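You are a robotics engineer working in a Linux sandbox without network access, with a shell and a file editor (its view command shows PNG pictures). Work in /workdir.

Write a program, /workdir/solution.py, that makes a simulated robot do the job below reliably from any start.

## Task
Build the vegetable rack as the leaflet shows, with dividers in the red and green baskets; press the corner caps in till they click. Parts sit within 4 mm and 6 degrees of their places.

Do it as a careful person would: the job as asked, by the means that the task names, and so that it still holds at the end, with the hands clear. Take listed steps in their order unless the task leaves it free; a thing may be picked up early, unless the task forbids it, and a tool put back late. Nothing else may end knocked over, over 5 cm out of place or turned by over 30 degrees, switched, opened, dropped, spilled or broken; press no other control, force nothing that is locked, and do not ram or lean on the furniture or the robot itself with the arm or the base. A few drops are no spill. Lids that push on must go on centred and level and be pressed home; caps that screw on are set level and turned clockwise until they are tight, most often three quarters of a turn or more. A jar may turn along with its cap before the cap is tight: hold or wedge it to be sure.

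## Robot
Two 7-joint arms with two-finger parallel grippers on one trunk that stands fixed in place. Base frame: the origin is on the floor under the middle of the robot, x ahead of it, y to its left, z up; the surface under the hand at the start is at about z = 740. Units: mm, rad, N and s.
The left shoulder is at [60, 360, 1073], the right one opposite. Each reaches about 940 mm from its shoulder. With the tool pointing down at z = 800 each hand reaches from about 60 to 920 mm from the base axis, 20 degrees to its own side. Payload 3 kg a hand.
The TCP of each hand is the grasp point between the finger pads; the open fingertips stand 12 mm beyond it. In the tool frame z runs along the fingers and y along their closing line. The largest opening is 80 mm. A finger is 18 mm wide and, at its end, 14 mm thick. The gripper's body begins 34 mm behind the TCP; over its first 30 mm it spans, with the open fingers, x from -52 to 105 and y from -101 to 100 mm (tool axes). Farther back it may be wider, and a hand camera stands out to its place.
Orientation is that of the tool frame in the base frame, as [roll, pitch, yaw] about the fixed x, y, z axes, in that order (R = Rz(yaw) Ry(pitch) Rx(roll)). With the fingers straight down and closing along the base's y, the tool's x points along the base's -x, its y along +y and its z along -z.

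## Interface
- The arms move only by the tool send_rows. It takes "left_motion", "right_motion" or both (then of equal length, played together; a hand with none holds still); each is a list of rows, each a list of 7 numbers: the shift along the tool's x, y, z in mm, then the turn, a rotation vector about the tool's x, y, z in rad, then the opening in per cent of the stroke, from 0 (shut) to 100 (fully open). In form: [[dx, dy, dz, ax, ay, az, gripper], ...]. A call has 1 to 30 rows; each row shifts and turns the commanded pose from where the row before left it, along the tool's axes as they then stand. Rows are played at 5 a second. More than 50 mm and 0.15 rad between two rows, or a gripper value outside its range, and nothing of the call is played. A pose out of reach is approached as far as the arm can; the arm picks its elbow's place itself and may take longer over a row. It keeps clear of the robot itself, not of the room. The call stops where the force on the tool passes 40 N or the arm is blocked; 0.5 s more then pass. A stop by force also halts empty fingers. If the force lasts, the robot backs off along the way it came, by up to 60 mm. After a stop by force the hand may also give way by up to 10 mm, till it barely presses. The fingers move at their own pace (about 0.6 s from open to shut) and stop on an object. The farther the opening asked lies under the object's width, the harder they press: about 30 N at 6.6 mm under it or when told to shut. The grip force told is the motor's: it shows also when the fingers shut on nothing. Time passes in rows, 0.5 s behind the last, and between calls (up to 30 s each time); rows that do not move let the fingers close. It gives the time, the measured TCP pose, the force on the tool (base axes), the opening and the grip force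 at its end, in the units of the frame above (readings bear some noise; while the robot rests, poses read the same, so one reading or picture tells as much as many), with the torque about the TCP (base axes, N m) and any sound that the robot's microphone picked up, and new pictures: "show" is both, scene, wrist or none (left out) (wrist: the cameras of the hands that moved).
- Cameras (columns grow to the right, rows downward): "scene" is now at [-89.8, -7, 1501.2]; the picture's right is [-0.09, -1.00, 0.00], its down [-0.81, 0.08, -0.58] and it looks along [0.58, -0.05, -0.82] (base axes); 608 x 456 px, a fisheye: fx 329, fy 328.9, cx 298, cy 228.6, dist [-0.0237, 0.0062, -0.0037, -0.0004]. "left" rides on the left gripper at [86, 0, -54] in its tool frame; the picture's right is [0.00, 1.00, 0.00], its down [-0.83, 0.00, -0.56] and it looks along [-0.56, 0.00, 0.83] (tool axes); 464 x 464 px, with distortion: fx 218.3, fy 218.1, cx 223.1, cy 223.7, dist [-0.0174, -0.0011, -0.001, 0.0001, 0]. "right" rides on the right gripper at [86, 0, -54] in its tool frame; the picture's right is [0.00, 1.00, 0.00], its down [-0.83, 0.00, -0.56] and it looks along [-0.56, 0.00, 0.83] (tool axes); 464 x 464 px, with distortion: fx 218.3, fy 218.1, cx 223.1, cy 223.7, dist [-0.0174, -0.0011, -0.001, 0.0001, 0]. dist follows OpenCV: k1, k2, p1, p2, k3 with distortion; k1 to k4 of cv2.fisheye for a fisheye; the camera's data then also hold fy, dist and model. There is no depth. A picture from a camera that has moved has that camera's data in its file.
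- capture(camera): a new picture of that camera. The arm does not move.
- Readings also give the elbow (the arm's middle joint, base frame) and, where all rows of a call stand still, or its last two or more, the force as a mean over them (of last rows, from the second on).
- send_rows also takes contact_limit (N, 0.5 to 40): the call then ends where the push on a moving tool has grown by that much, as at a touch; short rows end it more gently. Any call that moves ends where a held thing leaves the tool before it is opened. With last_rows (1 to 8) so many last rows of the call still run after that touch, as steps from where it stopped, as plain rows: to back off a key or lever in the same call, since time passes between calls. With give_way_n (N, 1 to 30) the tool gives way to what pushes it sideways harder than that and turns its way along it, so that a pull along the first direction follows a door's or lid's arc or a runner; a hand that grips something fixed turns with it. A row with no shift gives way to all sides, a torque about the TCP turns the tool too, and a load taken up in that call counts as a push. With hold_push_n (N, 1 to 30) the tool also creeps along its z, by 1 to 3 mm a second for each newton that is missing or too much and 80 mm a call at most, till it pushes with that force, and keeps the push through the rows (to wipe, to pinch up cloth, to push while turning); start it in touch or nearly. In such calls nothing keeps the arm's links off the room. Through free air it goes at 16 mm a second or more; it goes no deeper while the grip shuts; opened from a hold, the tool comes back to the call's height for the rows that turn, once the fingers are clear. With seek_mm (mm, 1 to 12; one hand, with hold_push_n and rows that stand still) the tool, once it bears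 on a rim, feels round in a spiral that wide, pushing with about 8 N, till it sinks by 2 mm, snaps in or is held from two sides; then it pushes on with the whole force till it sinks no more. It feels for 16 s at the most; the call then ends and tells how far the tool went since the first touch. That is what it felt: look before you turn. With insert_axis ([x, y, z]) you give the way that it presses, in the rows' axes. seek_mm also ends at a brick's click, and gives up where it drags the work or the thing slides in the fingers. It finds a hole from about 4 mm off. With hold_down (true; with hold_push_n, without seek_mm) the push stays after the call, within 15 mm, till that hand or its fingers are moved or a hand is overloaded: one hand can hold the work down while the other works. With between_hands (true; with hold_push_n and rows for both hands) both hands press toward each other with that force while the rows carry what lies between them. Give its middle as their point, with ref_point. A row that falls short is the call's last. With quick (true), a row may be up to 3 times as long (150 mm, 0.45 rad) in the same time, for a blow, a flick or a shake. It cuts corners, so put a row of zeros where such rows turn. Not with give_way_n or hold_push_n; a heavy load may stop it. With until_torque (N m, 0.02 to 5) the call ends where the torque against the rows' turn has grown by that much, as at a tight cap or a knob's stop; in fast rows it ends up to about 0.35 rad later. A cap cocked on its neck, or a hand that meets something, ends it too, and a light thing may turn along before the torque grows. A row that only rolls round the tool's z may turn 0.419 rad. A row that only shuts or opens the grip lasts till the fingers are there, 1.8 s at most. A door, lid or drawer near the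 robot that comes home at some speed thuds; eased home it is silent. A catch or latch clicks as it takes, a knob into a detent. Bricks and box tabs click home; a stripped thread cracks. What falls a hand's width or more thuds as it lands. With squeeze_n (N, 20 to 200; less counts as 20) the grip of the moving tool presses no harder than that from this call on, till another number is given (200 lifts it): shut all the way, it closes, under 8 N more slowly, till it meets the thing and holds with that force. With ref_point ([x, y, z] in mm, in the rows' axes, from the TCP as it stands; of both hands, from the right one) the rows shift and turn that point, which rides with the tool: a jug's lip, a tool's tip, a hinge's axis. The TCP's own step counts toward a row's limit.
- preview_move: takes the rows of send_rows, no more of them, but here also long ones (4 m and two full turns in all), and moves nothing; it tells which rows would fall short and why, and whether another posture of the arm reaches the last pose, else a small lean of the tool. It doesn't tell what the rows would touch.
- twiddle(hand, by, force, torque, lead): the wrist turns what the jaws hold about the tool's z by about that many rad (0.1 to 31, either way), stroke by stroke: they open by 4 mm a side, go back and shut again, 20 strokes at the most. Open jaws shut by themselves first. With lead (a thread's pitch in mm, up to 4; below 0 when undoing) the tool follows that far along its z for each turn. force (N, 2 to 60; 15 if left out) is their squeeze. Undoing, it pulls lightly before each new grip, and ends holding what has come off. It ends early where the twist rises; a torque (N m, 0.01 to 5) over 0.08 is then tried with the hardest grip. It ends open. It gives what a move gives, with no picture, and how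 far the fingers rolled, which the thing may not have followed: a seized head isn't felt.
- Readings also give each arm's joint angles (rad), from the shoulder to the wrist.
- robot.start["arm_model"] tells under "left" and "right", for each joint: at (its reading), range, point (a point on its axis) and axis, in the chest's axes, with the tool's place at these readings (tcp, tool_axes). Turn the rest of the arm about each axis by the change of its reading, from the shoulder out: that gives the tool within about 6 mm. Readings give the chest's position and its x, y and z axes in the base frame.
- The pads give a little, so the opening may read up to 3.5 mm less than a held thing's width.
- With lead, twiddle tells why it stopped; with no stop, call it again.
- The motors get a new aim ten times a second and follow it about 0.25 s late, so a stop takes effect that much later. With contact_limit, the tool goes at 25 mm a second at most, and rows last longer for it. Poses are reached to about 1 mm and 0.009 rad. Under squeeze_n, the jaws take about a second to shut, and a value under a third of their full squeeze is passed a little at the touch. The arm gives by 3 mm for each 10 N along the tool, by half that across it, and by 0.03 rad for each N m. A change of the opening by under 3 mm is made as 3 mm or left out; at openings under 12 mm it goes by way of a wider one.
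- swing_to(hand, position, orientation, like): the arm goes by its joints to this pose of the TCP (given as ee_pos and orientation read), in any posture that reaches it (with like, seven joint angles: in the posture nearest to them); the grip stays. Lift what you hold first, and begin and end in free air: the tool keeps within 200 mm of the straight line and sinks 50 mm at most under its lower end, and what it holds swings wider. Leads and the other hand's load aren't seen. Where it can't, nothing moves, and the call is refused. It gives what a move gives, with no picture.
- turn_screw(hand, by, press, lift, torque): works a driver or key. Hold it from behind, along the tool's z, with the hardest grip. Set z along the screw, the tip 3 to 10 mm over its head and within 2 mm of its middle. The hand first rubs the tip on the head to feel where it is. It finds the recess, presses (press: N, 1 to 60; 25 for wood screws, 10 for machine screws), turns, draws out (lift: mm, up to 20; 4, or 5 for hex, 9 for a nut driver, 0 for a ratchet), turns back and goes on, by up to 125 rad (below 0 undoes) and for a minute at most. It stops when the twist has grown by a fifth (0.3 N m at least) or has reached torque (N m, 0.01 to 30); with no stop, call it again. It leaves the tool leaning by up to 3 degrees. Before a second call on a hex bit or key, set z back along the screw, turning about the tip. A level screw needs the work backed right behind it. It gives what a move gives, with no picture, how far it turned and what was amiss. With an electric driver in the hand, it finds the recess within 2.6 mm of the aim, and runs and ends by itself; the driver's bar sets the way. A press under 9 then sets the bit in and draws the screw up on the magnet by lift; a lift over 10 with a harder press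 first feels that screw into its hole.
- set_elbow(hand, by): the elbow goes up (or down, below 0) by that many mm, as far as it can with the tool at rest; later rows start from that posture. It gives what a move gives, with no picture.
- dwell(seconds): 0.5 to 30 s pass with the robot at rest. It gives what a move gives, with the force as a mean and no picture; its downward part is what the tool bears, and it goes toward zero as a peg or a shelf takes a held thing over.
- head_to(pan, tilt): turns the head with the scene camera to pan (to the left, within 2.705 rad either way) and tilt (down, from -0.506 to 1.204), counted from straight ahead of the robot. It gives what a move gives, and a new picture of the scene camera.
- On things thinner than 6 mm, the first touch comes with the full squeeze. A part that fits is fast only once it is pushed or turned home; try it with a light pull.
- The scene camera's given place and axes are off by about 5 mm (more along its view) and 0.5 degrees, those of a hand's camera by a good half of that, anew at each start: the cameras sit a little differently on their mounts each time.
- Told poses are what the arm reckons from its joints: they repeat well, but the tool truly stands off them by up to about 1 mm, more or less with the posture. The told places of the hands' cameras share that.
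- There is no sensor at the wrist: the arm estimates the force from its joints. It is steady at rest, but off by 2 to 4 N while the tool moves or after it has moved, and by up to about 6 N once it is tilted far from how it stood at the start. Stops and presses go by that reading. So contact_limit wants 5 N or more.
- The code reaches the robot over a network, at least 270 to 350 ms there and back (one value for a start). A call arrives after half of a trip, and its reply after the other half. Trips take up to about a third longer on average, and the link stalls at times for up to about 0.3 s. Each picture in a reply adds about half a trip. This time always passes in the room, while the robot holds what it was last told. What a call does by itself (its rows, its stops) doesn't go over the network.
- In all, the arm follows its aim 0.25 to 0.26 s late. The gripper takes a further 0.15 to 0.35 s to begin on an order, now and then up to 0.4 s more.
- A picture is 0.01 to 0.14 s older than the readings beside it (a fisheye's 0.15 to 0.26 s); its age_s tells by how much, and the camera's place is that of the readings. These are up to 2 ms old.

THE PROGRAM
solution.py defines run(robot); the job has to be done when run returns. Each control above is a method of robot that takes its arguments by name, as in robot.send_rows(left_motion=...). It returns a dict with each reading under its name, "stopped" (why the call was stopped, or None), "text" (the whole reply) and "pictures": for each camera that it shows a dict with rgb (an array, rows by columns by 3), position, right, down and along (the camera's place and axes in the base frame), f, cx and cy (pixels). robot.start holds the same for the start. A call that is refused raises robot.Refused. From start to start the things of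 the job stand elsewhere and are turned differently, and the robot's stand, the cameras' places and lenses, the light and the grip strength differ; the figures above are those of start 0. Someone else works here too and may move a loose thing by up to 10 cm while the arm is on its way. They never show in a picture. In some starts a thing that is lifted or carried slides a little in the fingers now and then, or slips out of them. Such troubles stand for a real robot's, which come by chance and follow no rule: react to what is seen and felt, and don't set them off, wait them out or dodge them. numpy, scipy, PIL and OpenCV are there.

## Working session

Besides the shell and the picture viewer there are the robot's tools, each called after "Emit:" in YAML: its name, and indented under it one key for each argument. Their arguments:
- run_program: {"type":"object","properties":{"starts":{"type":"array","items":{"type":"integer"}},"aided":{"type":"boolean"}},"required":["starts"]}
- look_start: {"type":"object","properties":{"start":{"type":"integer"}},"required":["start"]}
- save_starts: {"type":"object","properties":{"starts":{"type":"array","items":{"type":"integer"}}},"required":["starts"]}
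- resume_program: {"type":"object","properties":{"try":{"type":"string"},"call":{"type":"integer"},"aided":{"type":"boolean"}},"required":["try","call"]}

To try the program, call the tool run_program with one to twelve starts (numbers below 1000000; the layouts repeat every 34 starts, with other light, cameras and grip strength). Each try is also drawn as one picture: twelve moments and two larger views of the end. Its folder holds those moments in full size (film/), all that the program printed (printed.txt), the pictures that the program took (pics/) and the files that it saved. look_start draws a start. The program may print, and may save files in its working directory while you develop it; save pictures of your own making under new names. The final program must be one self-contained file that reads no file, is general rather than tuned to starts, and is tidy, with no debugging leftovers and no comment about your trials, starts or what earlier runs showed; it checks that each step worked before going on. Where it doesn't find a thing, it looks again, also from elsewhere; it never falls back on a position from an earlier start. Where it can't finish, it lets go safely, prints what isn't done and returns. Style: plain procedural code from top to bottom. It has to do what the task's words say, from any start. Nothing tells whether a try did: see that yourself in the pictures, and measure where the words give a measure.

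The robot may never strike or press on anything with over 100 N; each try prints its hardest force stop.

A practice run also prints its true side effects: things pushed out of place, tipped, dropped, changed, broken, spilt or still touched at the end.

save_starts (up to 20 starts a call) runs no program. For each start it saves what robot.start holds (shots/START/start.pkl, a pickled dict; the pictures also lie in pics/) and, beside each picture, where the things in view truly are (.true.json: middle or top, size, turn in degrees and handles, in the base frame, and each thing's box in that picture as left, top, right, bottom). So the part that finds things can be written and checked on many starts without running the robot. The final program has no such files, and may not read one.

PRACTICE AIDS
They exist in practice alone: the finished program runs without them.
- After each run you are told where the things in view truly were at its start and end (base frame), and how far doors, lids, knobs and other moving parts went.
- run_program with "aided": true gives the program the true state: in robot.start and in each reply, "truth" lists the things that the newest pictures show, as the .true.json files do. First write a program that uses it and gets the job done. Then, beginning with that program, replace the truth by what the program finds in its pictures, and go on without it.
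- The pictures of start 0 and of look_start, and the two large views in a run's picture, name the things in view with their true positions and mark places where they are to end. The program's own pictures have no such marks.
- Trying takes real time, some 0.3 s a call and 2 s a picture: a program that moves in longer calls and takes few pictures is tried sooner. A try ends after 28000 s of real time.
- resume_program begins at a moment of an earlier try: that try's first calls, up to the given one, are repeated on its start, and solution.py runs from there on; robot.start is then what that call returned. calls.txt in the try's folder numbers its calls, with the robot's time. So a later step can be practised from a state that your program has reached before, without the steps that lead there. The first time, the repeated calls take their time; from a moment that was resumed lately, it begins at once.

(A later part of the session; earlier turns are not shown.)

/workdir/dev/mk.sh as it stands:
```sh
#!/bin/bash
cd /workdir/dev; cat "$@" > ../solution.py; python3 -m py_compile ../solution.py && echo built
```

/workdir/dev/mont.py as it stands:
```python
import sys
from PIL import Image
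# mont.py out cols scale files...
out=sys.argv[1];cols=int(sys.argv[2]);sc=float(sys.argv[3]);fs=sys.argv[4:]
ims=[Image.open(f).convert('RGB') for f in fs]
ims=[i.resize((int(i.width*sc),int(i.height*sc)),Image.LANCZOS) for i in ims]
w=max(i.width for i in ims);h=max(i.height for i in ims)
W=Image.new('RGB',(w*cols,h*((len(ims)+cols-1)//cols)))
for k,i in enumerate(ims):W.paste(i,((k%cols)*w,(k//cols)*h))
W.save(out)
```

View /workdir/v/a.png

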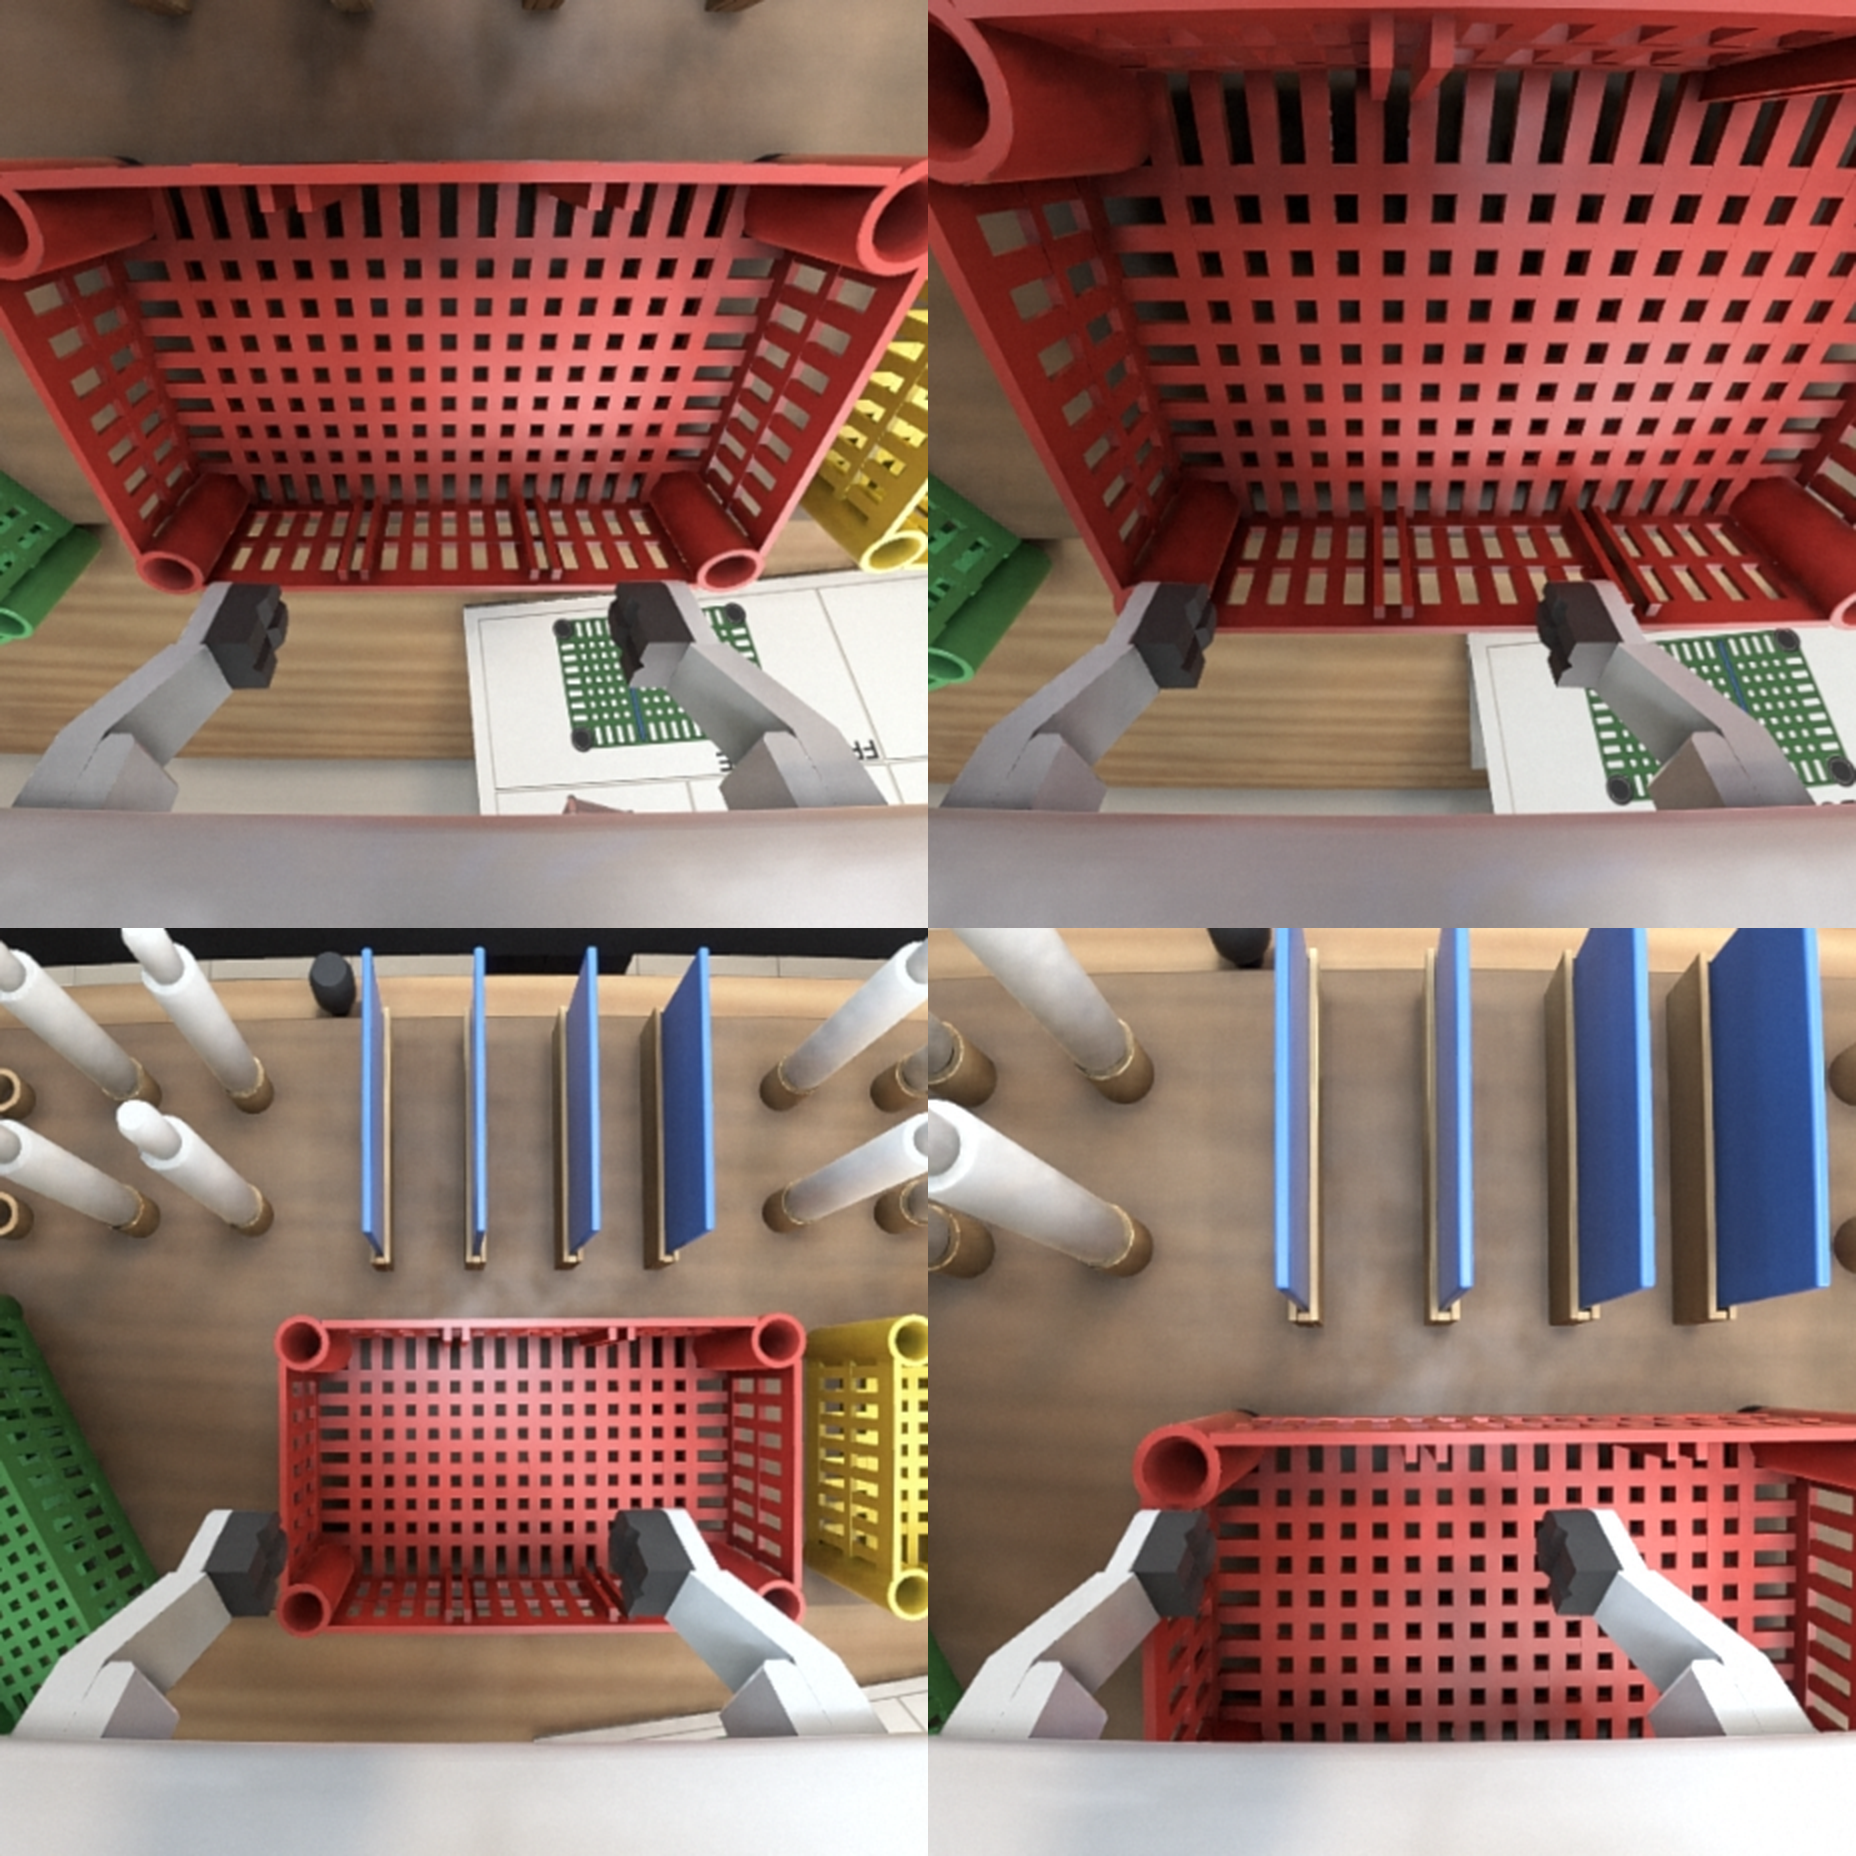

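View /workdir/v/b.png

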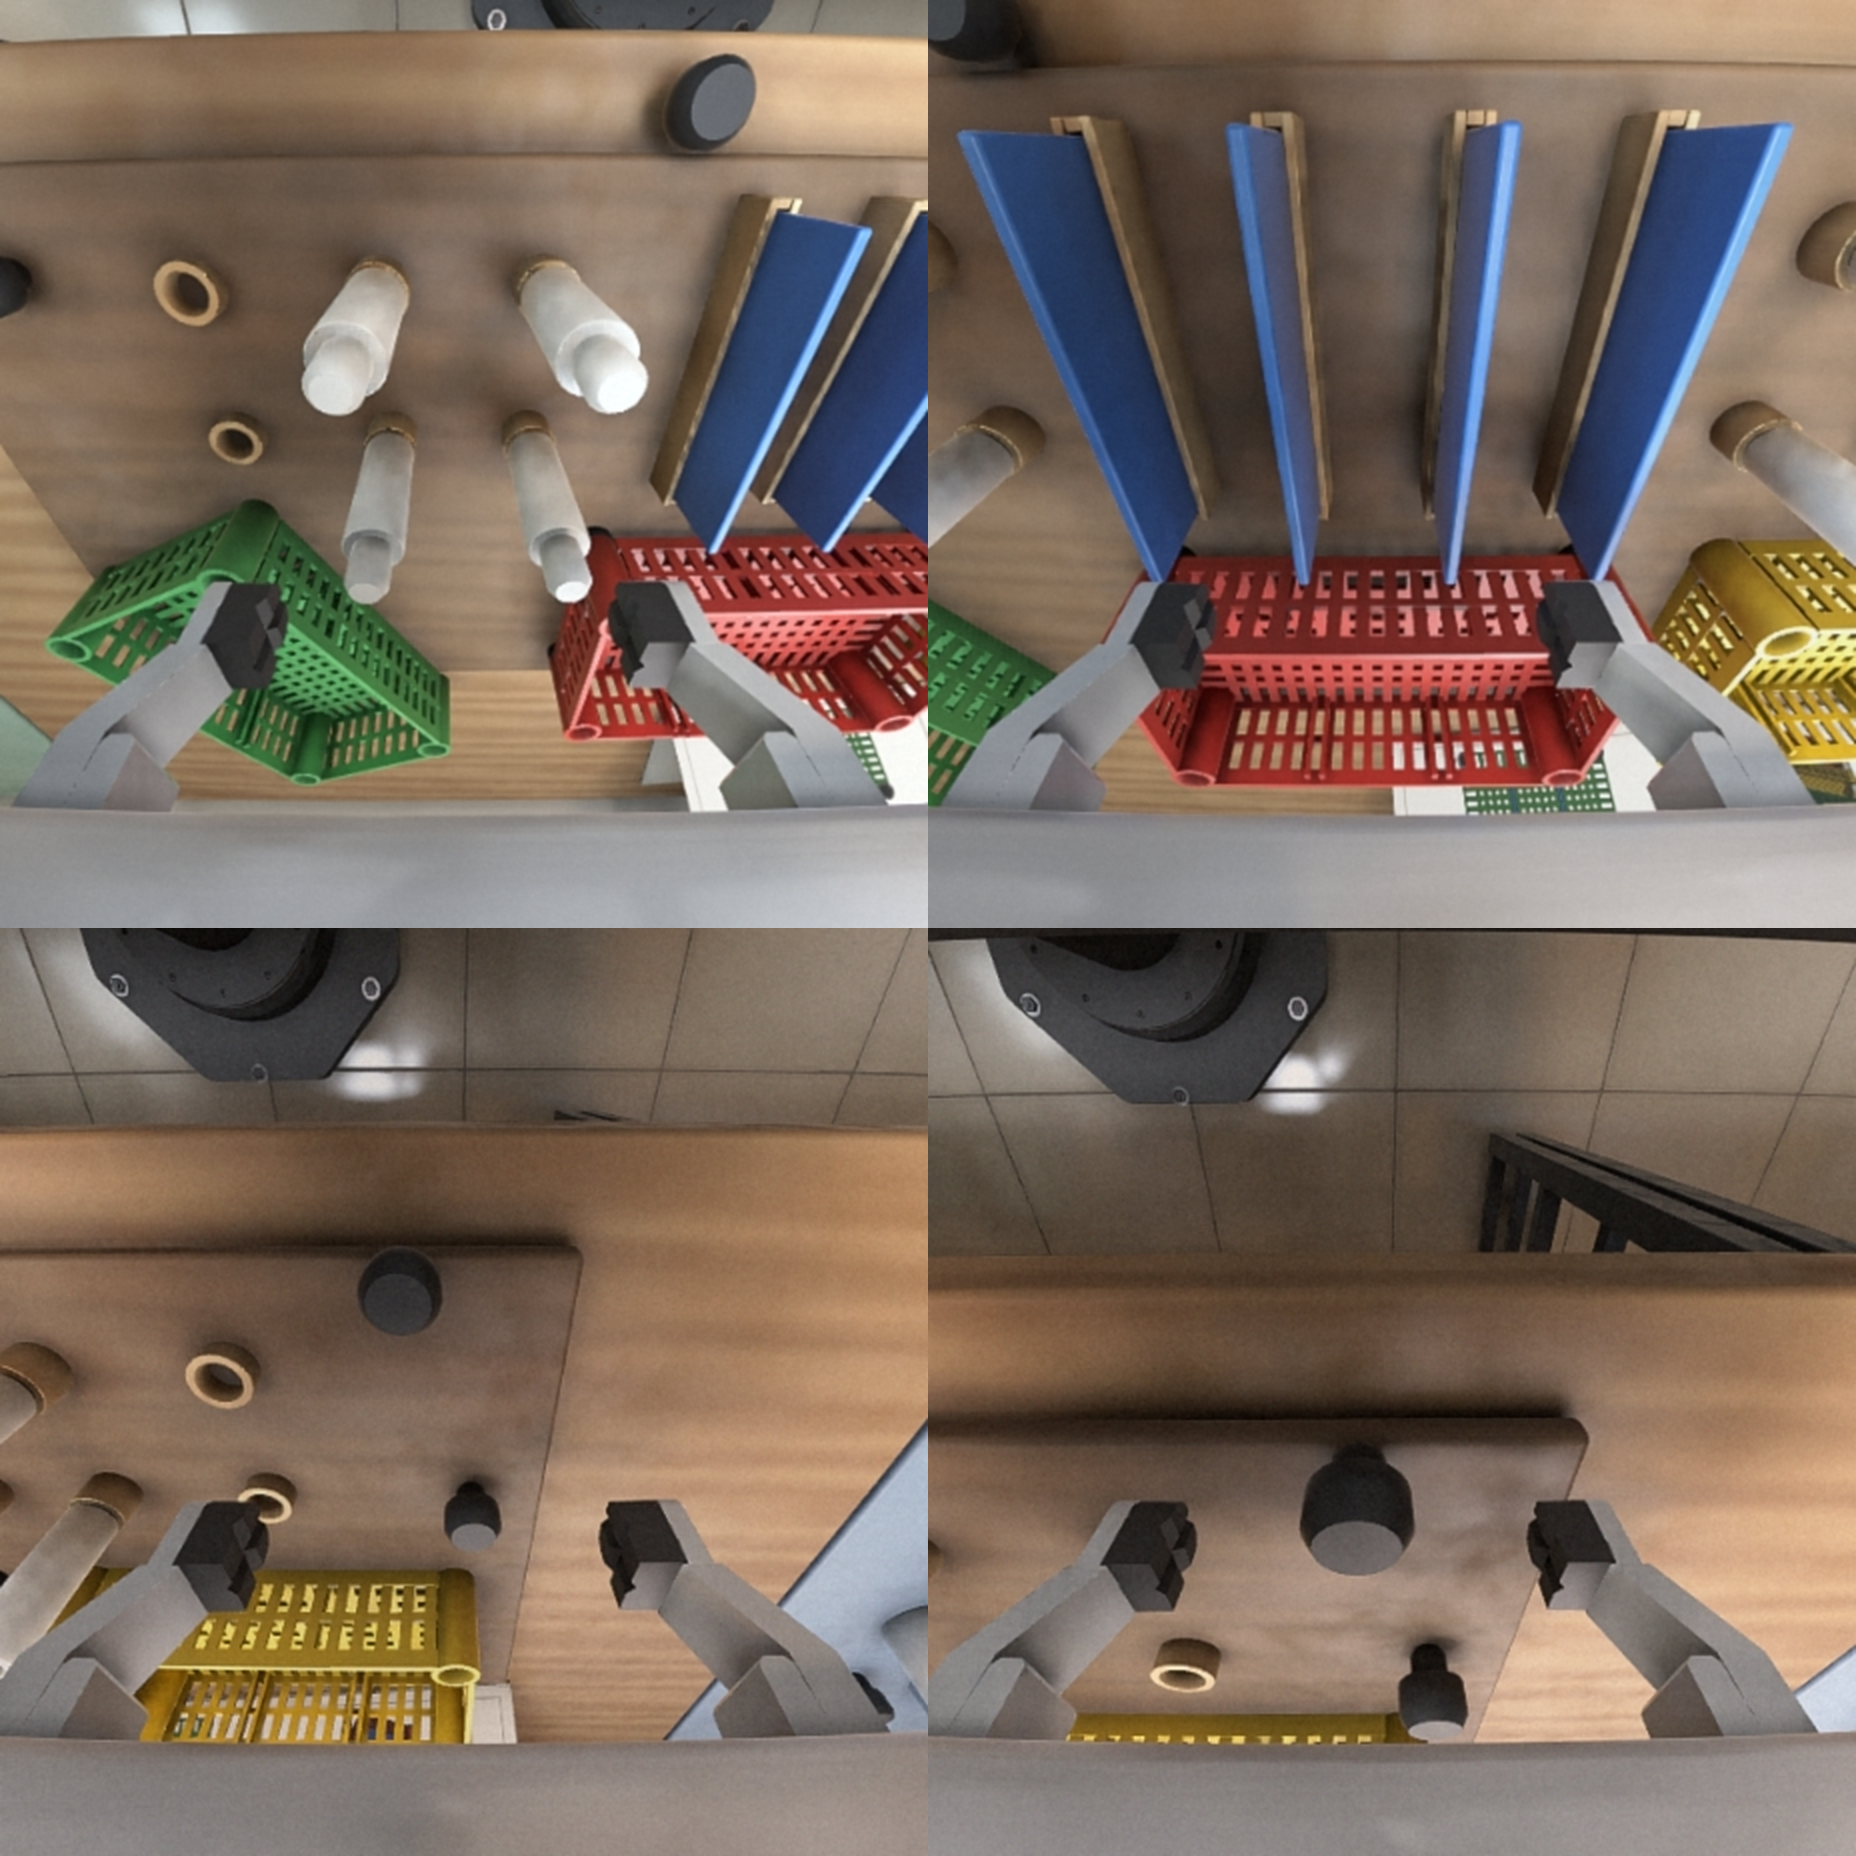

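```bash
cd /workdir/dev && cat > cam.py <<'EOF'
import numpy as np, cv2, json
from PIL import Image
def load(path):
    c=json.load(open(path+'.json')); c={k:(np.array(v,float) if isinstance(v,list) else v) for k,v in c.items()}
    c['rgb']=np.array(Image.open(path+'.png').convert('RGB')); return c
def project(c,P):
    P=np.asarray(P,float); d=P-c['position']
    x,y,z=d@c['right'],d@c['down'],d@c['along']; k=c['dist']
    if c['model']=='fisheye':
        r=np.hypot(x,y)+1e-9; t=np.arctan2(r,z); t2=t*t
        s=t*(1+t2*(k[0]+t2*(k[1]+t2*(k[2]+t2*k[3]))))/r; u,v=x*s,y*s
    else:
        z=np.maximum(z,1e-3);x,y=x/z,y/z; r2=x*x+y*y; s=1+r2*(k[0]+r2*(k[1]+r2*k[4]))
        u=x*s+2*k[2]*x*y+k[3]*(r2+2*x*x); v=y*s+k[2]*(r2+2*y*y)+2*k[3]*x*y
    return np.stack([c['cx']+c['f']*u,c['cy']+c['fy']*v],-1)
def rays(c,uv):
    uv=np.asarray(uv,float).reshape(-1,1,2); K=np.array([[c['f'],0,c['cx']],[0,c['fy'],c['cy']],[0,0,1]])
    n=(cv2.fisheye.undistortPoints if c['model']=='fisheye' else cv2.undistortPoints)(uv,K,c['dist']).reshape(-1,2)
    d=n[:,:1]*c['right']+n[:,1:]*c['down']+c['along']; return d/np.linalg.norm(d,axis=1,keepdims=True)
def onplane(c,uv,z):
    d=rays(c,uv); return c['position']+d*((z-c['position'][2])/d[:,2:])
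def ortho(c,x0,x1,y0,y1,z,s=4):
    X,Y=np.meshgrid(np.arange(x0,x1,1/s),np.arange(y0,y1,1/s),indexing='ij')
    uv=project(c,np.stack([X,Y,X*0+z],-1)).astype(np.float32)
    return cv2.remap(c['rgb'],uv[...,0],uv[...,1],cv2.INTER_CUBIC)
EOF
cat > t1.py <<'EOF'
from cam import *
p='../runs/004_start0/pics/'
out=[]
for z in (763,810):
  row=[]
  for n in ('004_right','006_right'):
    c=load(p+n); im=ortho(c,440,600,-205,45,z,3.6)
    for x in range(440,600,10): cv2.line(im,(0,int((x-440)*3.6)),(8 if x%50 else 25,int((x-440)*3.6)),(255,255,0))
    cv2.line(im,(450,0),(450,600),(0,255,255)); cv2.line(im,(0,288),(900,288),(0,255,255))
    row.append(im)
  out.append(np.hstack(row))
Image.fromarray(np.vstack(out)).save('../v/a.png')
EOF
python3 t1.py
```

```text
(no output)
```

View /workdir/v/a.png

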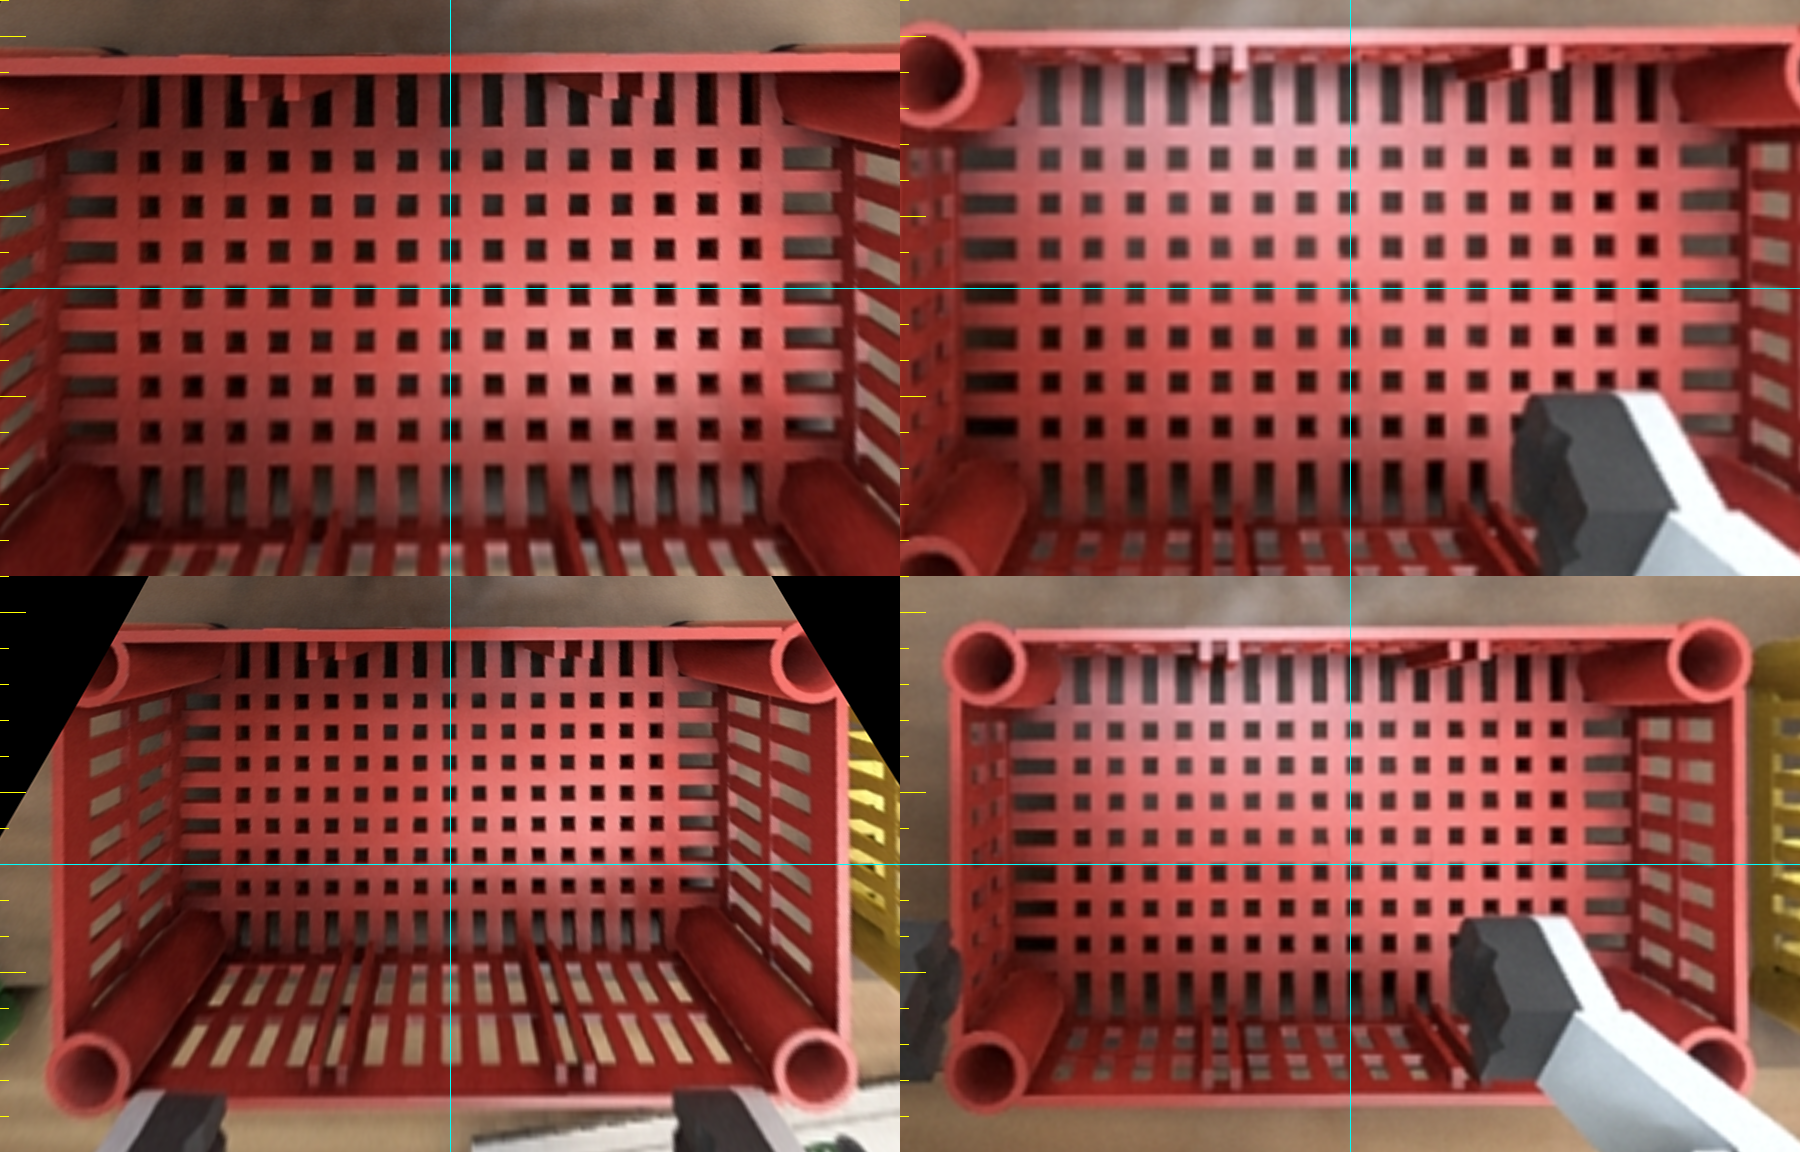

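```bash
cd /workdir/dev && cat > t2.py <<'EOF'
from cam import *
from scipy.spatial.transform import Rotation as Rot
from scipy.ndimage import map_coordinates, gaussian_filter
from scipy.optimize import least_squares
p='../runs/004_start0/pics/'
cams=[load(p+n+'_right') for n in ('002','004','005','006','008','012')]
G0=dict(a=101.,b=56.5,ro=11.3,ri=8.5,vo=67.,vi=64.,uo=111.,ui=108.,c=35.5,s=2.5,s2=5.5,rib=58.,pu=11.9,pv=12.4,hu=2.9,hv=3.1,h=47.,t=3.,wz=0.,rz=0.)
names=list(G0)
def adj(c,e):
    R=np.stack([c['right'],c['down'],c['along']],1); U,_,V=np.linalg.svd(R);R=U@V
    d=dict(c); d['position']=c['position']+R@e[:3]; R=R@Rot.from_rotvec(e[3:6]/100).as_matrix()
    d['right'],d['down'],d['along']=R.T; return d
def model(g,eye):
    P=[];N=[];K=[]
    def add(p,n,k): P.append(p);N.append(n);K.append(k)
    for su in(-1,1):
        for sv in(-1,1):
            for t in np.arange(0,6.28,0.3):
                n=np.array([np.cos(t),np.sin(t),0]); C=np.array([su*g['a'],sv*g['b'],0])
                add(C+g['ri']*n,n,1); add(C+g['ro']*n,-n,0)
            for u,sg in((g['c']-g['s2'],1),(g['c']-g['s'],-1),(g['c']+g['s'],1),(g['c']+g['s2'],-1)):
                for v in (60,61.5): add([su*u,sv*v,g['rz']],[su*sg,0,0],1)
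            for u in (g['c']-4,g['c']+4): add([su*u,sv*g['rib'],g['rz']],[0,sv,0],1)
    for s in(-1,1):
        for u in (-80,-70,-60,-50,-20,-10,0,10,20,50,60,70,80):
            add([u,s*g['vo'],g['wz']],[0,-s,0],0);add([u,s*g['vi'],g['wz']],[0,s,0],0)
        for v in np.arange(-40,41,10):
            add([s*g['uo'],v,g['wz']],[-s,0,0],0);add([s*g['ui'],v,g['wz']],[s,0,0],0)
    for i in range(-7,8):
        for j in range(-3,4):
            for n in([1,0,0],[-1,0,0],[0,1,0],[0,-1,0]):
                n=np.array(n); q=np.array([i*g['pu']+n[0]*g['hu'],j*g['pv']+n[1]*g['hv'],-g['h']])
                q0=np.array([i*11.9,j*12.4,-47])+3*n
                far=(q0-eye)@n>0
                if far: q[2]-=g['t']
                add(q,n,2)
    return np.array(P,float),np.array(N,float),np.array(K)
def world(x,P):
    return P@Rot.from_rotvec([0,0,x[3]/100-np.pi/2]).as_matrix().T+x[:3]
x=np.r_[520,-80,810,0,np.zeros(6),[G0[k] for k in names],np.zeros(3*len(cams))];x0=x.copy()
sig=np.r_[5,5,5,5,3,3,3,.5,.5,.5,[3]*len(names),[.3]*(3*len(cams))]
def eye(c): return Rot.from_rotvec([0,0,np.pi/2]).as_matrix()@(c['position']-[520,-80,810])
def proj(x,k):
    g=dict(zip(names,x[10:]));P,N,K=model(g,eye(cams[k]));c=adj(cams[k],x[4:10]);c['position']=c['position']+x[10+len(names)+3*k:][:3]
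    return P,N,K,c,project(c,world(x,P))
for w in (4,3,2,1.5,1.5):
    obs=[]
    for k,c0 in enumerate(cams):
        P,N,K,c,uv=proj(x,k); T=np.cross(N,[0,0,1]); t=project(c,world(x,P+T*.1))-uv; t/=np.linalg.norm(t,axis=1,keepdims=True)+1e-9
        n=t[:,::-1]*[1,-1]; n*=np.sign(np.sum(n*(project(c,world(x,P+N*.1))-uv),1))[:,None]
        s=np.arange(-w,w+.01,.25); q=uv[:,None]+s[None,:,None]*n[:,None]
        im=c0['rgb'].astype(float)
        pr=lambda o:np.stack([map_coordinates(im[...,ch],[q[...,1]+o*n[:,1:],q[...,0]+o*n[:,:1]],order=3) for ch in range(3)],-1)
        d=pr(.6)-pr(-.6); sc=np.where(K[:,None]==0,np.linalg.norm(d,axis=-1),d[...,0])
        i=sc.argmax(1); ok=(i>0)&(i<len(s)-1)&(sc.max(1)>12)&(uv>4).all(1)&(uv[:,0]<460)&(uv[:,1]<400)&~((uv[:,1]>285)&(abs(uv[:,0]-224)>75))
        e=eye(c0); hit=P+(e-P)*((0-P[:,2])/(e[2]-P[:,2]))[:,None]; ok&=(K<2)|((abs(hit[:,0])<100)&(abs(hit[:,1])<57))
        ii=np.clip(i,1,len(s)-2);r=np.arange(len(i));a,b,cc=sc[r,ii-1],sc[r,ii],sc[r,ii+1]; off=s[ii]+.125*(a-cc)/np.minimum(a-2*b+cc,-1e-6)
        obs.append((ok,uv+off[:,None]*n,n,K))
    def res(x):
        return np.concatenate([np.sum((proj(x,k)[4]-o[1])*o[2],1)[o[0]]/.3 for k,o in enumerate(obs)]+[(x-x0)/sig])
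    r=least_squares(res,x,loss='cauchy',max_nfev=6);x=r.x
    print(w,len(r.fun),np.median(abs(r.fun))*.3)
np.set_printoptions(precision=2,suppress=True)
print(x[:10]);print({k:round(float(v),2) for k,v in zip(names,x[10:])});print(x[10+len(names):].reshape(-1,3))
EOF
time python3 t2.py
```

```text
4 2555 0.3869008460627537
3 2757 0.24957701404485783
2 2778 0.18489182384368183
1.5 2782 0.14922370577193914
1.5 2796 0.11304872371577807
[519.99 -80.07 809.15   0.25   0.08  -0.74  -1.34   0.23  -0.03   0.24]
{'a': 102.18, 'b': 57.51, 'ro': 11.83, 'ri': 8.82, 'vo': 67.25, 'vi': 63.9, 'uo': 111.97, 'ui': 108.63, 'c': 36.06, 's': 2.48, 's2': 5.63, 'rib': 58.23, 'pu': 11.92, 'pv': 12.48, 'hu': 2.77, 'hv': 3.05, 'h': 45.87, 't': -0.09, 'wz': -0.02, 'rz': -4.45}
[[-0.08  0.05 -0.8 ]
 [-0.23 -0.23 -0.29]
 [-0.28 -0.05 -0.02]
 [-0.05  0.18  0.19]
 [ 0.6   0.17  0.53]
 [ 0.92 -0.25 -0.04]]
real	0m15.373s
user	0m16.462s
sys	0m0.132s
```

```bash
cd /workdir/dev && cat > lib1.py <<'EOF'
import numpy as np, time, pickle
from scipy.spatial.transform import Rotation as Rot
DOWN = np.array([[-1.,0,0],[0,1,0],[0,0,-1]])
S = {}
LOG=open('log.txt','w')
def log(*a): print(*a,file=LOG,flush=True)
def rz(a): return Rot.from_rotvec([0,0,a]).as_matrix()
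def down(yaw=0., pitch=0.):
    return rz(yaw) @ Rot.from_rotvec([0,pitch,0]).as_matrix() @ DOWN
def pose(h):
    r=S['last']; return np.array(r[h+'_ee_pos'],float), Rot.from_euler('xyz', r[h+'_orientation']).as_matrix()
def rows_between(p0,R0,p1,R1,g,step=45.,turn=0.14,n=None):
    w=Rot.from_matrix(R0.T@R1).as_rotvec()
    n=n or max(1,int(np.ceil(max(np.linalg.norm(p1-p0)/step,np.linalg.norm(w)/turn))))
    rows=[];R=R0;dR=Rot.from_rotvec(w/n).as_matrix()
    for i in range(n):
        rows.append([*map(float,R.T@(p1-p0)/n),*map(float,w/n),float(g)]);R=R@dR
    return rows
def send(h,rows,**k):
    r=S['robot'].send_rows(**{h+'_motion':rows},**k);S['last']=r;S['n']+=1
    extra=[l for l in r['text'].split('\n') if not l.startswith(('left_','right_','time','chest','head','truth','left joints','right joints','pictures'))]
    p,R=pose(h)
    log(S['n'],h[0],'t',r['time'],'p',p,'rot',np.round(Rot.from_matrix(R@DOWN.T).as_rotvec(),3),'F',r[h+'_ft_force'],'w',r[h+'_gripper_width'],r[h+'_finger_force'],*[e[:300] for e in extra])
    return r
def go(h,p,R=None,g=None,step=45.,show=None,hold=0,**k):
    p0,R0=pose(h); R=R0 if R is None else R
    if g is not None: S[h+'g']=g
    rows=rows_between(p0,R0,np.array(p,float),R,S[h+'g'],step)+[[0,0,0,0,0,0,float(S[h+'g'])]]*hold
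    while len(rows)>30:
        send(h,rows[:30],**k);rows=rows[30:]
    if show: k['show']=show
    log('  go',np.round(p,1),k)
    return send(h,rows,**k)
def still(h,n=1,g=None,**k):
    if g is not None: S[h+'g']=g
    log('  still',n,g,k)
    return send(h,[[0,0,0,0,0,0,float(S[h+'g'])]]*n,**k)
def init(robot):
    S['robot']=robot;S['last']=robot.start;S['leftg']=S['rightg']=100;S['n']=0
def truth(name):
    for t in S['last'].get('truth',[]):
        if name in t['name']: log('    T',{k:v for k,v in t.items() if k!='box'})
EOF
cat > e2.py <<'EOF'
def run(robot):
    init(robot); h='right'; D=down()
    go('left',[450,400,1100],D)
    go(h,[520,-80,900],D)
    for i in range(3): still(h,2)
    for i in range(4): send(h,[[0,.5,0,0,0,0,100]])
    for i in range(3): go(h,[520,-80,900],D)
    go(h,[560,-80,830],D,show='wrist',hold=1);truth('red')
    # divider
    go(h,[350,-105,900],D,g=30)
    go(h,[350,-105,830],D);go(h,[350,-105,798],D,step=10,show='wrist',hold=1)
    still(h,1,g=0); still(h,1,show='wrist')
    go(h,[350,-105,900],D,step=25)
    go(h,[520,-116.3,870],D);go(h,[520,-116.3,862],D,show='wrist',hold=1);truth('divider')
    go(h,[520,-116.3,805],D,step=5,contact_limit=8,show='wrist');truth('divider')
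    still(h,1,g=30); go(h,[520,-116.3,900],D,show='wrist');truth('divider')
    # post
    go(h,[385,-230,900],D,g=55)
    go(h,[385,-230,860],D);go(h,[385,-230,824],D,step=10,show='wrist',hold=1)
    still(h,1,g=0); still(h,1,show='wrist')
    go(h,[385,-230,920],D,step=25)
    go(h,[462,-183,900],D);go(h,[462,-183,890],D,show='wrist',hold=1);truth('post')
    go(h,[462,-183,850],D,step=5,contact_limit=8,show='wrist');truth('post')
    still(h,8,hold_push_n=20,show='wrist');truth('post')
    still(h,1,g=55); go(h,[462,-183,930],D,show='wrist');truth('post')
EOF
./mk.sh lib1.py e2.py
```

```text
built
```

Emit:
run_program:
  starts: [0]
  aided: true

```text
start 0: the program ran to its end; ended at 59 s after 36 calls; force stops 0; side effects: none; picture: runs/005_start0/film.png
truly, at the start (base frame, mm): yellow rack basket middle [520.0, 195.0, 777.0], turned -90.0 degrees; green rack basket middle [558.0, -379.0, 777.0], turned -152.0 degrees; rack post middle [385.0, 70.0, 800.0], turned -90.0 degrees; rack post middle [385.0, 135.0, 800.0], turned -90.0 degrees; rack post middle [315.0, 70.0, 800.0], turned -90.0 degrees; rack post middle [315.0, 135.0, 800.0], turned -90.0 degrees; rack post middle [385.0, -230.0, 800.0], turned -90.0 degrees; rack post middle [385.0, -295.0, 800.0], turned -90.0 degrees; rack post middle [315.0, -230.0, 800.0], turned -90.0 degrees; rack post middle [315.0, -295.0, 800.0], turned -90.0 degrees; basket divider middle [350.0, -5.0, 780.0], turned -90.0 degrees; basket divider middle [350.0, -55.0, 780.0], turned -90.0 degrees; basket divider middle [350.0, -105.0, 780.0], turned -90.0 degrees; basket divider middle [350.0, -155.0, 780.0], turned -90.0 degrees; corner cap middle [384.0, 305.0, 765.0], turned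 124.0 degrees; corner cap middle [276.0, 280.0, 765.0], turned -112.0 degrees
truly, at the end (base frame, mm): yellow rack basket middle [520.0, 195.0, 777.0], turned -90.0 degrees; green rack basket middle [558.0, -379.0, 777.0], turned -152.0 degrees; rack post middle [385.0, 70.0, 800.0], turned -90.0 degrees; rack post middle [385.0, 135.0, 800.0], turned -90.0 degrees; rack post middle [315.0, 70.0, 800.0], turned -90.0 degrees; rack post middle [315.0, 135.0, 800.0], turned -90.0 degrees; rack post middle [462.0, -183.0, 840.0], turned -90.0 degrees; rack post middle [385.0, -295.0, 800.0], turned -90.0 degrees; rack post middle [315.0, -230.0, 800.0], turned -90.0 degrees; rack post middle [315.0, -295.0, 800.0], turned -90.0 degrees; basket divider middle [350.0, -5.0, 780.0], turned -90.0 degrees; basket divider middle [350.0, -55.0, 780.0], turned -90.0 degrees; basket divider middle [520.0, -117.0, 792.0], turned -90.0 degrees; basket divider middle [350.0, -155.0, 780.0], turned -90.0 degrees; corner cap middle [384.0, 305.0, 765.0], turned 124.0 degrees; corner cap middle [276.0, 280.0, 765.0], turned -112.0 degrees
```

```bash
cd /workdir; d=$(ls -d runs/* | tail -1); ls $d $d/pics | tr '\n' ' '; grep -v "385.0, \|315.0, \|350.0, " $d/log.txt | cut -c1-330
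```

```text
runs/005_start0: calls.txt film film.png log.txt pics printed.txt solution.py  runs/005_start0/pics: 000_left.json 000_left.png 000_right.json 000_right.png 000_scene.json 000_scene.png 015_right.json 015_right.png 019_right.json 019_right.png 022_right.json 022_right.png 026_right.json 026_right.png 027_right.json 027_right.png 030_right.json 030_right.png 034_right.json 034_right.png 037_right.json 037_right.png 040_right.json 040_right.png 042_right.json 042_right.png 043_right.json 043_right.png 046_right.json 046_right.png   go [ 450  400 1100] {}
1 l t 2.3 p [ 449.7  399.6 1100.2] rot [-0.002 -0.002 -0.   ] F [-0.2, -1.1, -1.6] w 80.1 0.0
  go [520 -80 900] {}
2 r t 4.9 p [520.7 -79.7 899.9] rot [0.001 0.    0.002] F [-1.6, -0.3, -0.1] w 80.1 0.1
  still 2 None {}
3 r t 6.2 p [520.5 -79.9 900.2] rot [0.001 0.    0.002] F [-1.7, -0.5, 0.1] w 80.1 0.1
  still 2 None {}
4 r t 7.4 p [520.5 -79.9 900.1] rot [0.001 0.    0.002] F [-1.7, -0.4, 0.1] w 80.1 0.0
  still 2 None {}
5 r t 8.7 p [520.5 -79.9 900.1] rot [0.001 0.    0.002] F [-1.7, -0.5, 0.1] w 80.1 0.1
6 r t 9.7 p [520.5 -79.9 900.1] rot [0.001 0.    0.002] F [-1.7, -0.4, 0.2] w 80.1 0.0
7 r t 10.8 p [520.2 -78.8 900.1] rot [0.001 0.    0.002] F [-1.4, -0.3, 0.3] w 80.1 0.1
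8 r t 11.8 p [520.3 -78.8 900.1] rot [0.001 0.    0.002] F [-1.4, -0.3, 0.2] w 80.1 0.1
9 r t 12.9 p [520.4 -77.8 900.1] rot [0.001 0.    0.002] F [-1.2, -0.3, 0.0] w 80.1 0.0
  go [520 -80 900] {}
10 r t 13.9 p [520.1 -80.3 900.2] rot [0.001 0.    0.002] F [-0.7, 0.1, -0.6] w 80.1 0.1
  go [520 -80 900] {}
11 r t 15.0 p [520.  -80.4 900. ] rot [0.001 0.    0.002] F [-0.7, 0.2, -0.6] w 80.1 0.0
  go [520 -80 900] {}
12 r t 16.1 p [520.3 -79.3 900. ] rot [ 0.    -0.    -0.008] F [-1.0, 0.3, -0.4] w 80.1 0.1
  go [560 -80 830] {'show': 'wrist'}
13 r t 17.5 p [559.7 -80.6 830.2] rot [-0.001 -0.002  0.004] F [-0.7, 0.0, 1.0] w 80.1 0.0
  go [ 350 -105  900] {}
14 r t 19.8 p [ 349.9 -105.   899.5] rot [ 0.002 -0.    -0.   ] F [-0.6, 2.1, -0.9] w 23.7 0.0
  go [ 350 -105  830] {}
15 r t 21.0 p [ 349.6 -104.5  830.7] rot [-0.006 -0.     0.002] F [-3.0, 0.0, -0.6] w 23.7 0.0
  go [ 350 -105  798] {'show': 'wrist'}
16 r t 22.9 p [ 350.2 -104.9  797.8] rot [ 0.004 -0.    -0.   ] F [-2.6, -0.6, -0.4] w 23.7 0.0
  still 1 0 {}
17 r t 24.6 p [ 350.3 -105.   797.9] rot [ 0.004 -0.    -0.   ] F [-2.6, -0.4, -0.3] w 3.6 29.8
  still 1 None {'show': 'wrist'}
18 r t 25.6 p [ 350.3 -105.   797.9] rot [ 0.004 -0.    -0.   ] F [-2.5, -0.3, -0.3] w 3.6 30.1
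  go [ 350 -105  900] {}
19 r t 27.6 p [ 349.5 -105.   900.3] rot [ 0.002 -0.002 -0.   ] F [-1.0, -1.0, -1.9] w 3.6 29.9
  go [ 520.  -116.3  870. ] {}
20 r t 29.3 p [ 520.8 -116.8  868.7] rot [-0.     0.002 -0.001] F [-0.2, 0.0, 0.1] w 3.6 30.4
  go [ 520.  -116.3  862. ] {'show': 'wrist'}
21 r t 30.6 p [ 519.3 -116.4  861.9] rot [-0.002  0.004 -0.001] F [0.6, 0.5, 0.5] w 3.6 30.3
    T {'name': 'basket divider', 'centre': [519.0, -117.0, 844.0], 'size': [4.0, 127.0, 56.0], 'yaw': -90.0, 'tilt': 0, 'foot_top_z': [816.0, 872.0]}
  go [ 520.  -116.3  805. ] {'contact_limit': 8, 'show': 'wrist'}
22 r t 34.4 p [ 521.4 -116.3  809.8] rot [-0.002 -0.007 -0.   ] F [-0.3, 0.7, 0.2] w 3.6 30.6 stopped in row 12 (right hand): the force on the tool changed by as much as was asked; the commanded pose now lies on the row's line, as far along as the tool got
    T {'name': 'basket divider', 'centre': [521.0, -117.0, 792.0], 'size': [4.0, 127.0, 56.0], 'yaw': -90.0, 'tilt': 0, 'foot_top_z': [764.0, 820.0]}
  still 1 30 {}
23 r t 36.1 p [ 520.6 -115.9  809.8] rot [-0.003 -0.005 -0.002] F [-0.3, 0.6, -0.3] w 23.7 0.1
  go [ 520.  -116.3  900. ] {'show': 'wrist'}
24 r t 37.6 p [ 520.1 -116.8  899.4] rot [0.004 0.003 0.   ] F [-0.7, 0.7, -1.0] w 23.7 0.0
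    T {'name': 'basket divider', 'centre': [520.0, -117.0, 792.0], 'size': [4.0, 127.0, 56.0], 'yaw': -90.0, 'tilt': 0, 'foot_top_z': [764.0, 820.0]}
  go [ 385 -230  900] {}
25 r t 39.4 p [ 384.7 -230.3  900.5] rot [ 0.005 -0.002 -0.   ] F [-1.4, 0.7, 0.6] w 43.5 0.1
  go [ 385 -230  860] {}
26 r t 40.5 p [ 385.4 -229.9  861.3] rot [-0.007  0.003  0.001] F [-0.6, -0.1, 1.8] w 43.5 0.1
  go [ 385 -230  824] {'show': 'wrist'}
27 r t 42.4 p [ 384.7 -229.9  822.6] rot [ 0.002 -0.004  0.   ] F [-0.7, 0.6, 1.1] w 43.5 0.1
  still 1 0 {}
28 r t 44.5 p [ 384.7 -229.9  822.7] rot [ 0.001 -0.004  0.   ] F [-0.8, 0.6, 1.2] w 21.3 30.0
  still 1 None {'show': 'wrist'}
29 r t 45.6 p [ 384.7 -229.9  822.7] rot [ 0.001 -0.004  0.   ] F [-0.6, 0.6, 1.2] w 21.3 29.9
  go [ 385 -230  920] {}
30 r t 47.5 p [ 385.1 -229.6  919.9] rot [ 0.004  0.002 -0.   ] F [-0.5, -0.7, -1.1] w 21.3 30.1
  go [ 462 -183  900] {}
31 r t 49.0 p [ 462.3 -183.6  900.6] rot [-0.    -0.002 -0.002] F [-1.2, 0.1, 0.6] w 21.3 30.0
  go [ 462 -183  890] {'show': 'wrist'}
32 r t 50.3 p [ 462.1 -183.7  889.6] rot [-0.    -0.002 -0.002] F [-1.0, -0.8, 1.4] w 21.3 30.1
    T {'name': 'rack post', 'centre': [462.0, -184.0, 867.0], 'size': [22.0, 22.0, 96.0], 'yaw': -90.0, 'tilt': 0, 'foot_top_z': [819.0, 915.0]}
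  go [ 462 -183  850] {'contact_limit': 8, 'show': 'wrist'}
33 r t 52.8 p [ 461.9 -183.3  862.9] rot [-0.     0.    -0.002] F [-1.0, 0.4, 1.9] w 21.3 30.1 stopped in row 7 (right hand): the force on the tool changed by as much as was asked; the commanded pose now lies on the row's line, as far along as the tool got
    T {'name': 'rack post', 'centre': [462.0, -183.0, 840.0], 'size': [22.0, 22.0, 96.0], 'yaw': -90.0, 'tilt': 0, 'foot_top_z': [792.0, 888.0]}
  still 8 None {'hold_push_n': 20, 'show': 'wrist'}
34 r t 55.4 p [ 462.9 -182.4  862.4] rot [-0.002 -0.002  0.004] F [-3.5, -2.0, 19.1] w 21.3 30.3
    T {'name': 'rack post', 'centre': [463.0, -183.0, 840.0], 'size': [22.0, 22.0, 96.0], 'yaw': -90.0, 'tilt': 0, 'foot_top_z': [792.0, 888.0]}
  still 1 55 {}
35 r t 57.6 p [ 462.8 -182.4  862.4] rot [-0.002 -0.     0.005] F [-0.2, 0.6, 1.3] w 44.4 0.1
  go [ 462 -183  930] {'show': 'wrist'}
36 r t 58.9 p [ 461.6 -183.7  923.2] rot [-0.     0.003 -0.004] F [-1.2, 0.0, -0.1] w 44.4 0.1
    T {'name': 'rack post', 'centre': [462.0, -183.0, 840.0], 'size': [22.0, 22.0, 96.0], 'yaw': -90.0, 'tilt': 0, 'foot_top_z': [792.0, 888.0]}
```

```bash
cd /workdir; p=runs/005_start0/pics; python3 dev/mont.py v/a.png 3 1.3 $p/019_right.png $p/026_right.png $p/030_right.png $p/034_right.png $p/040_right.png $p/046_right.png
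```

```text
(no output)
```

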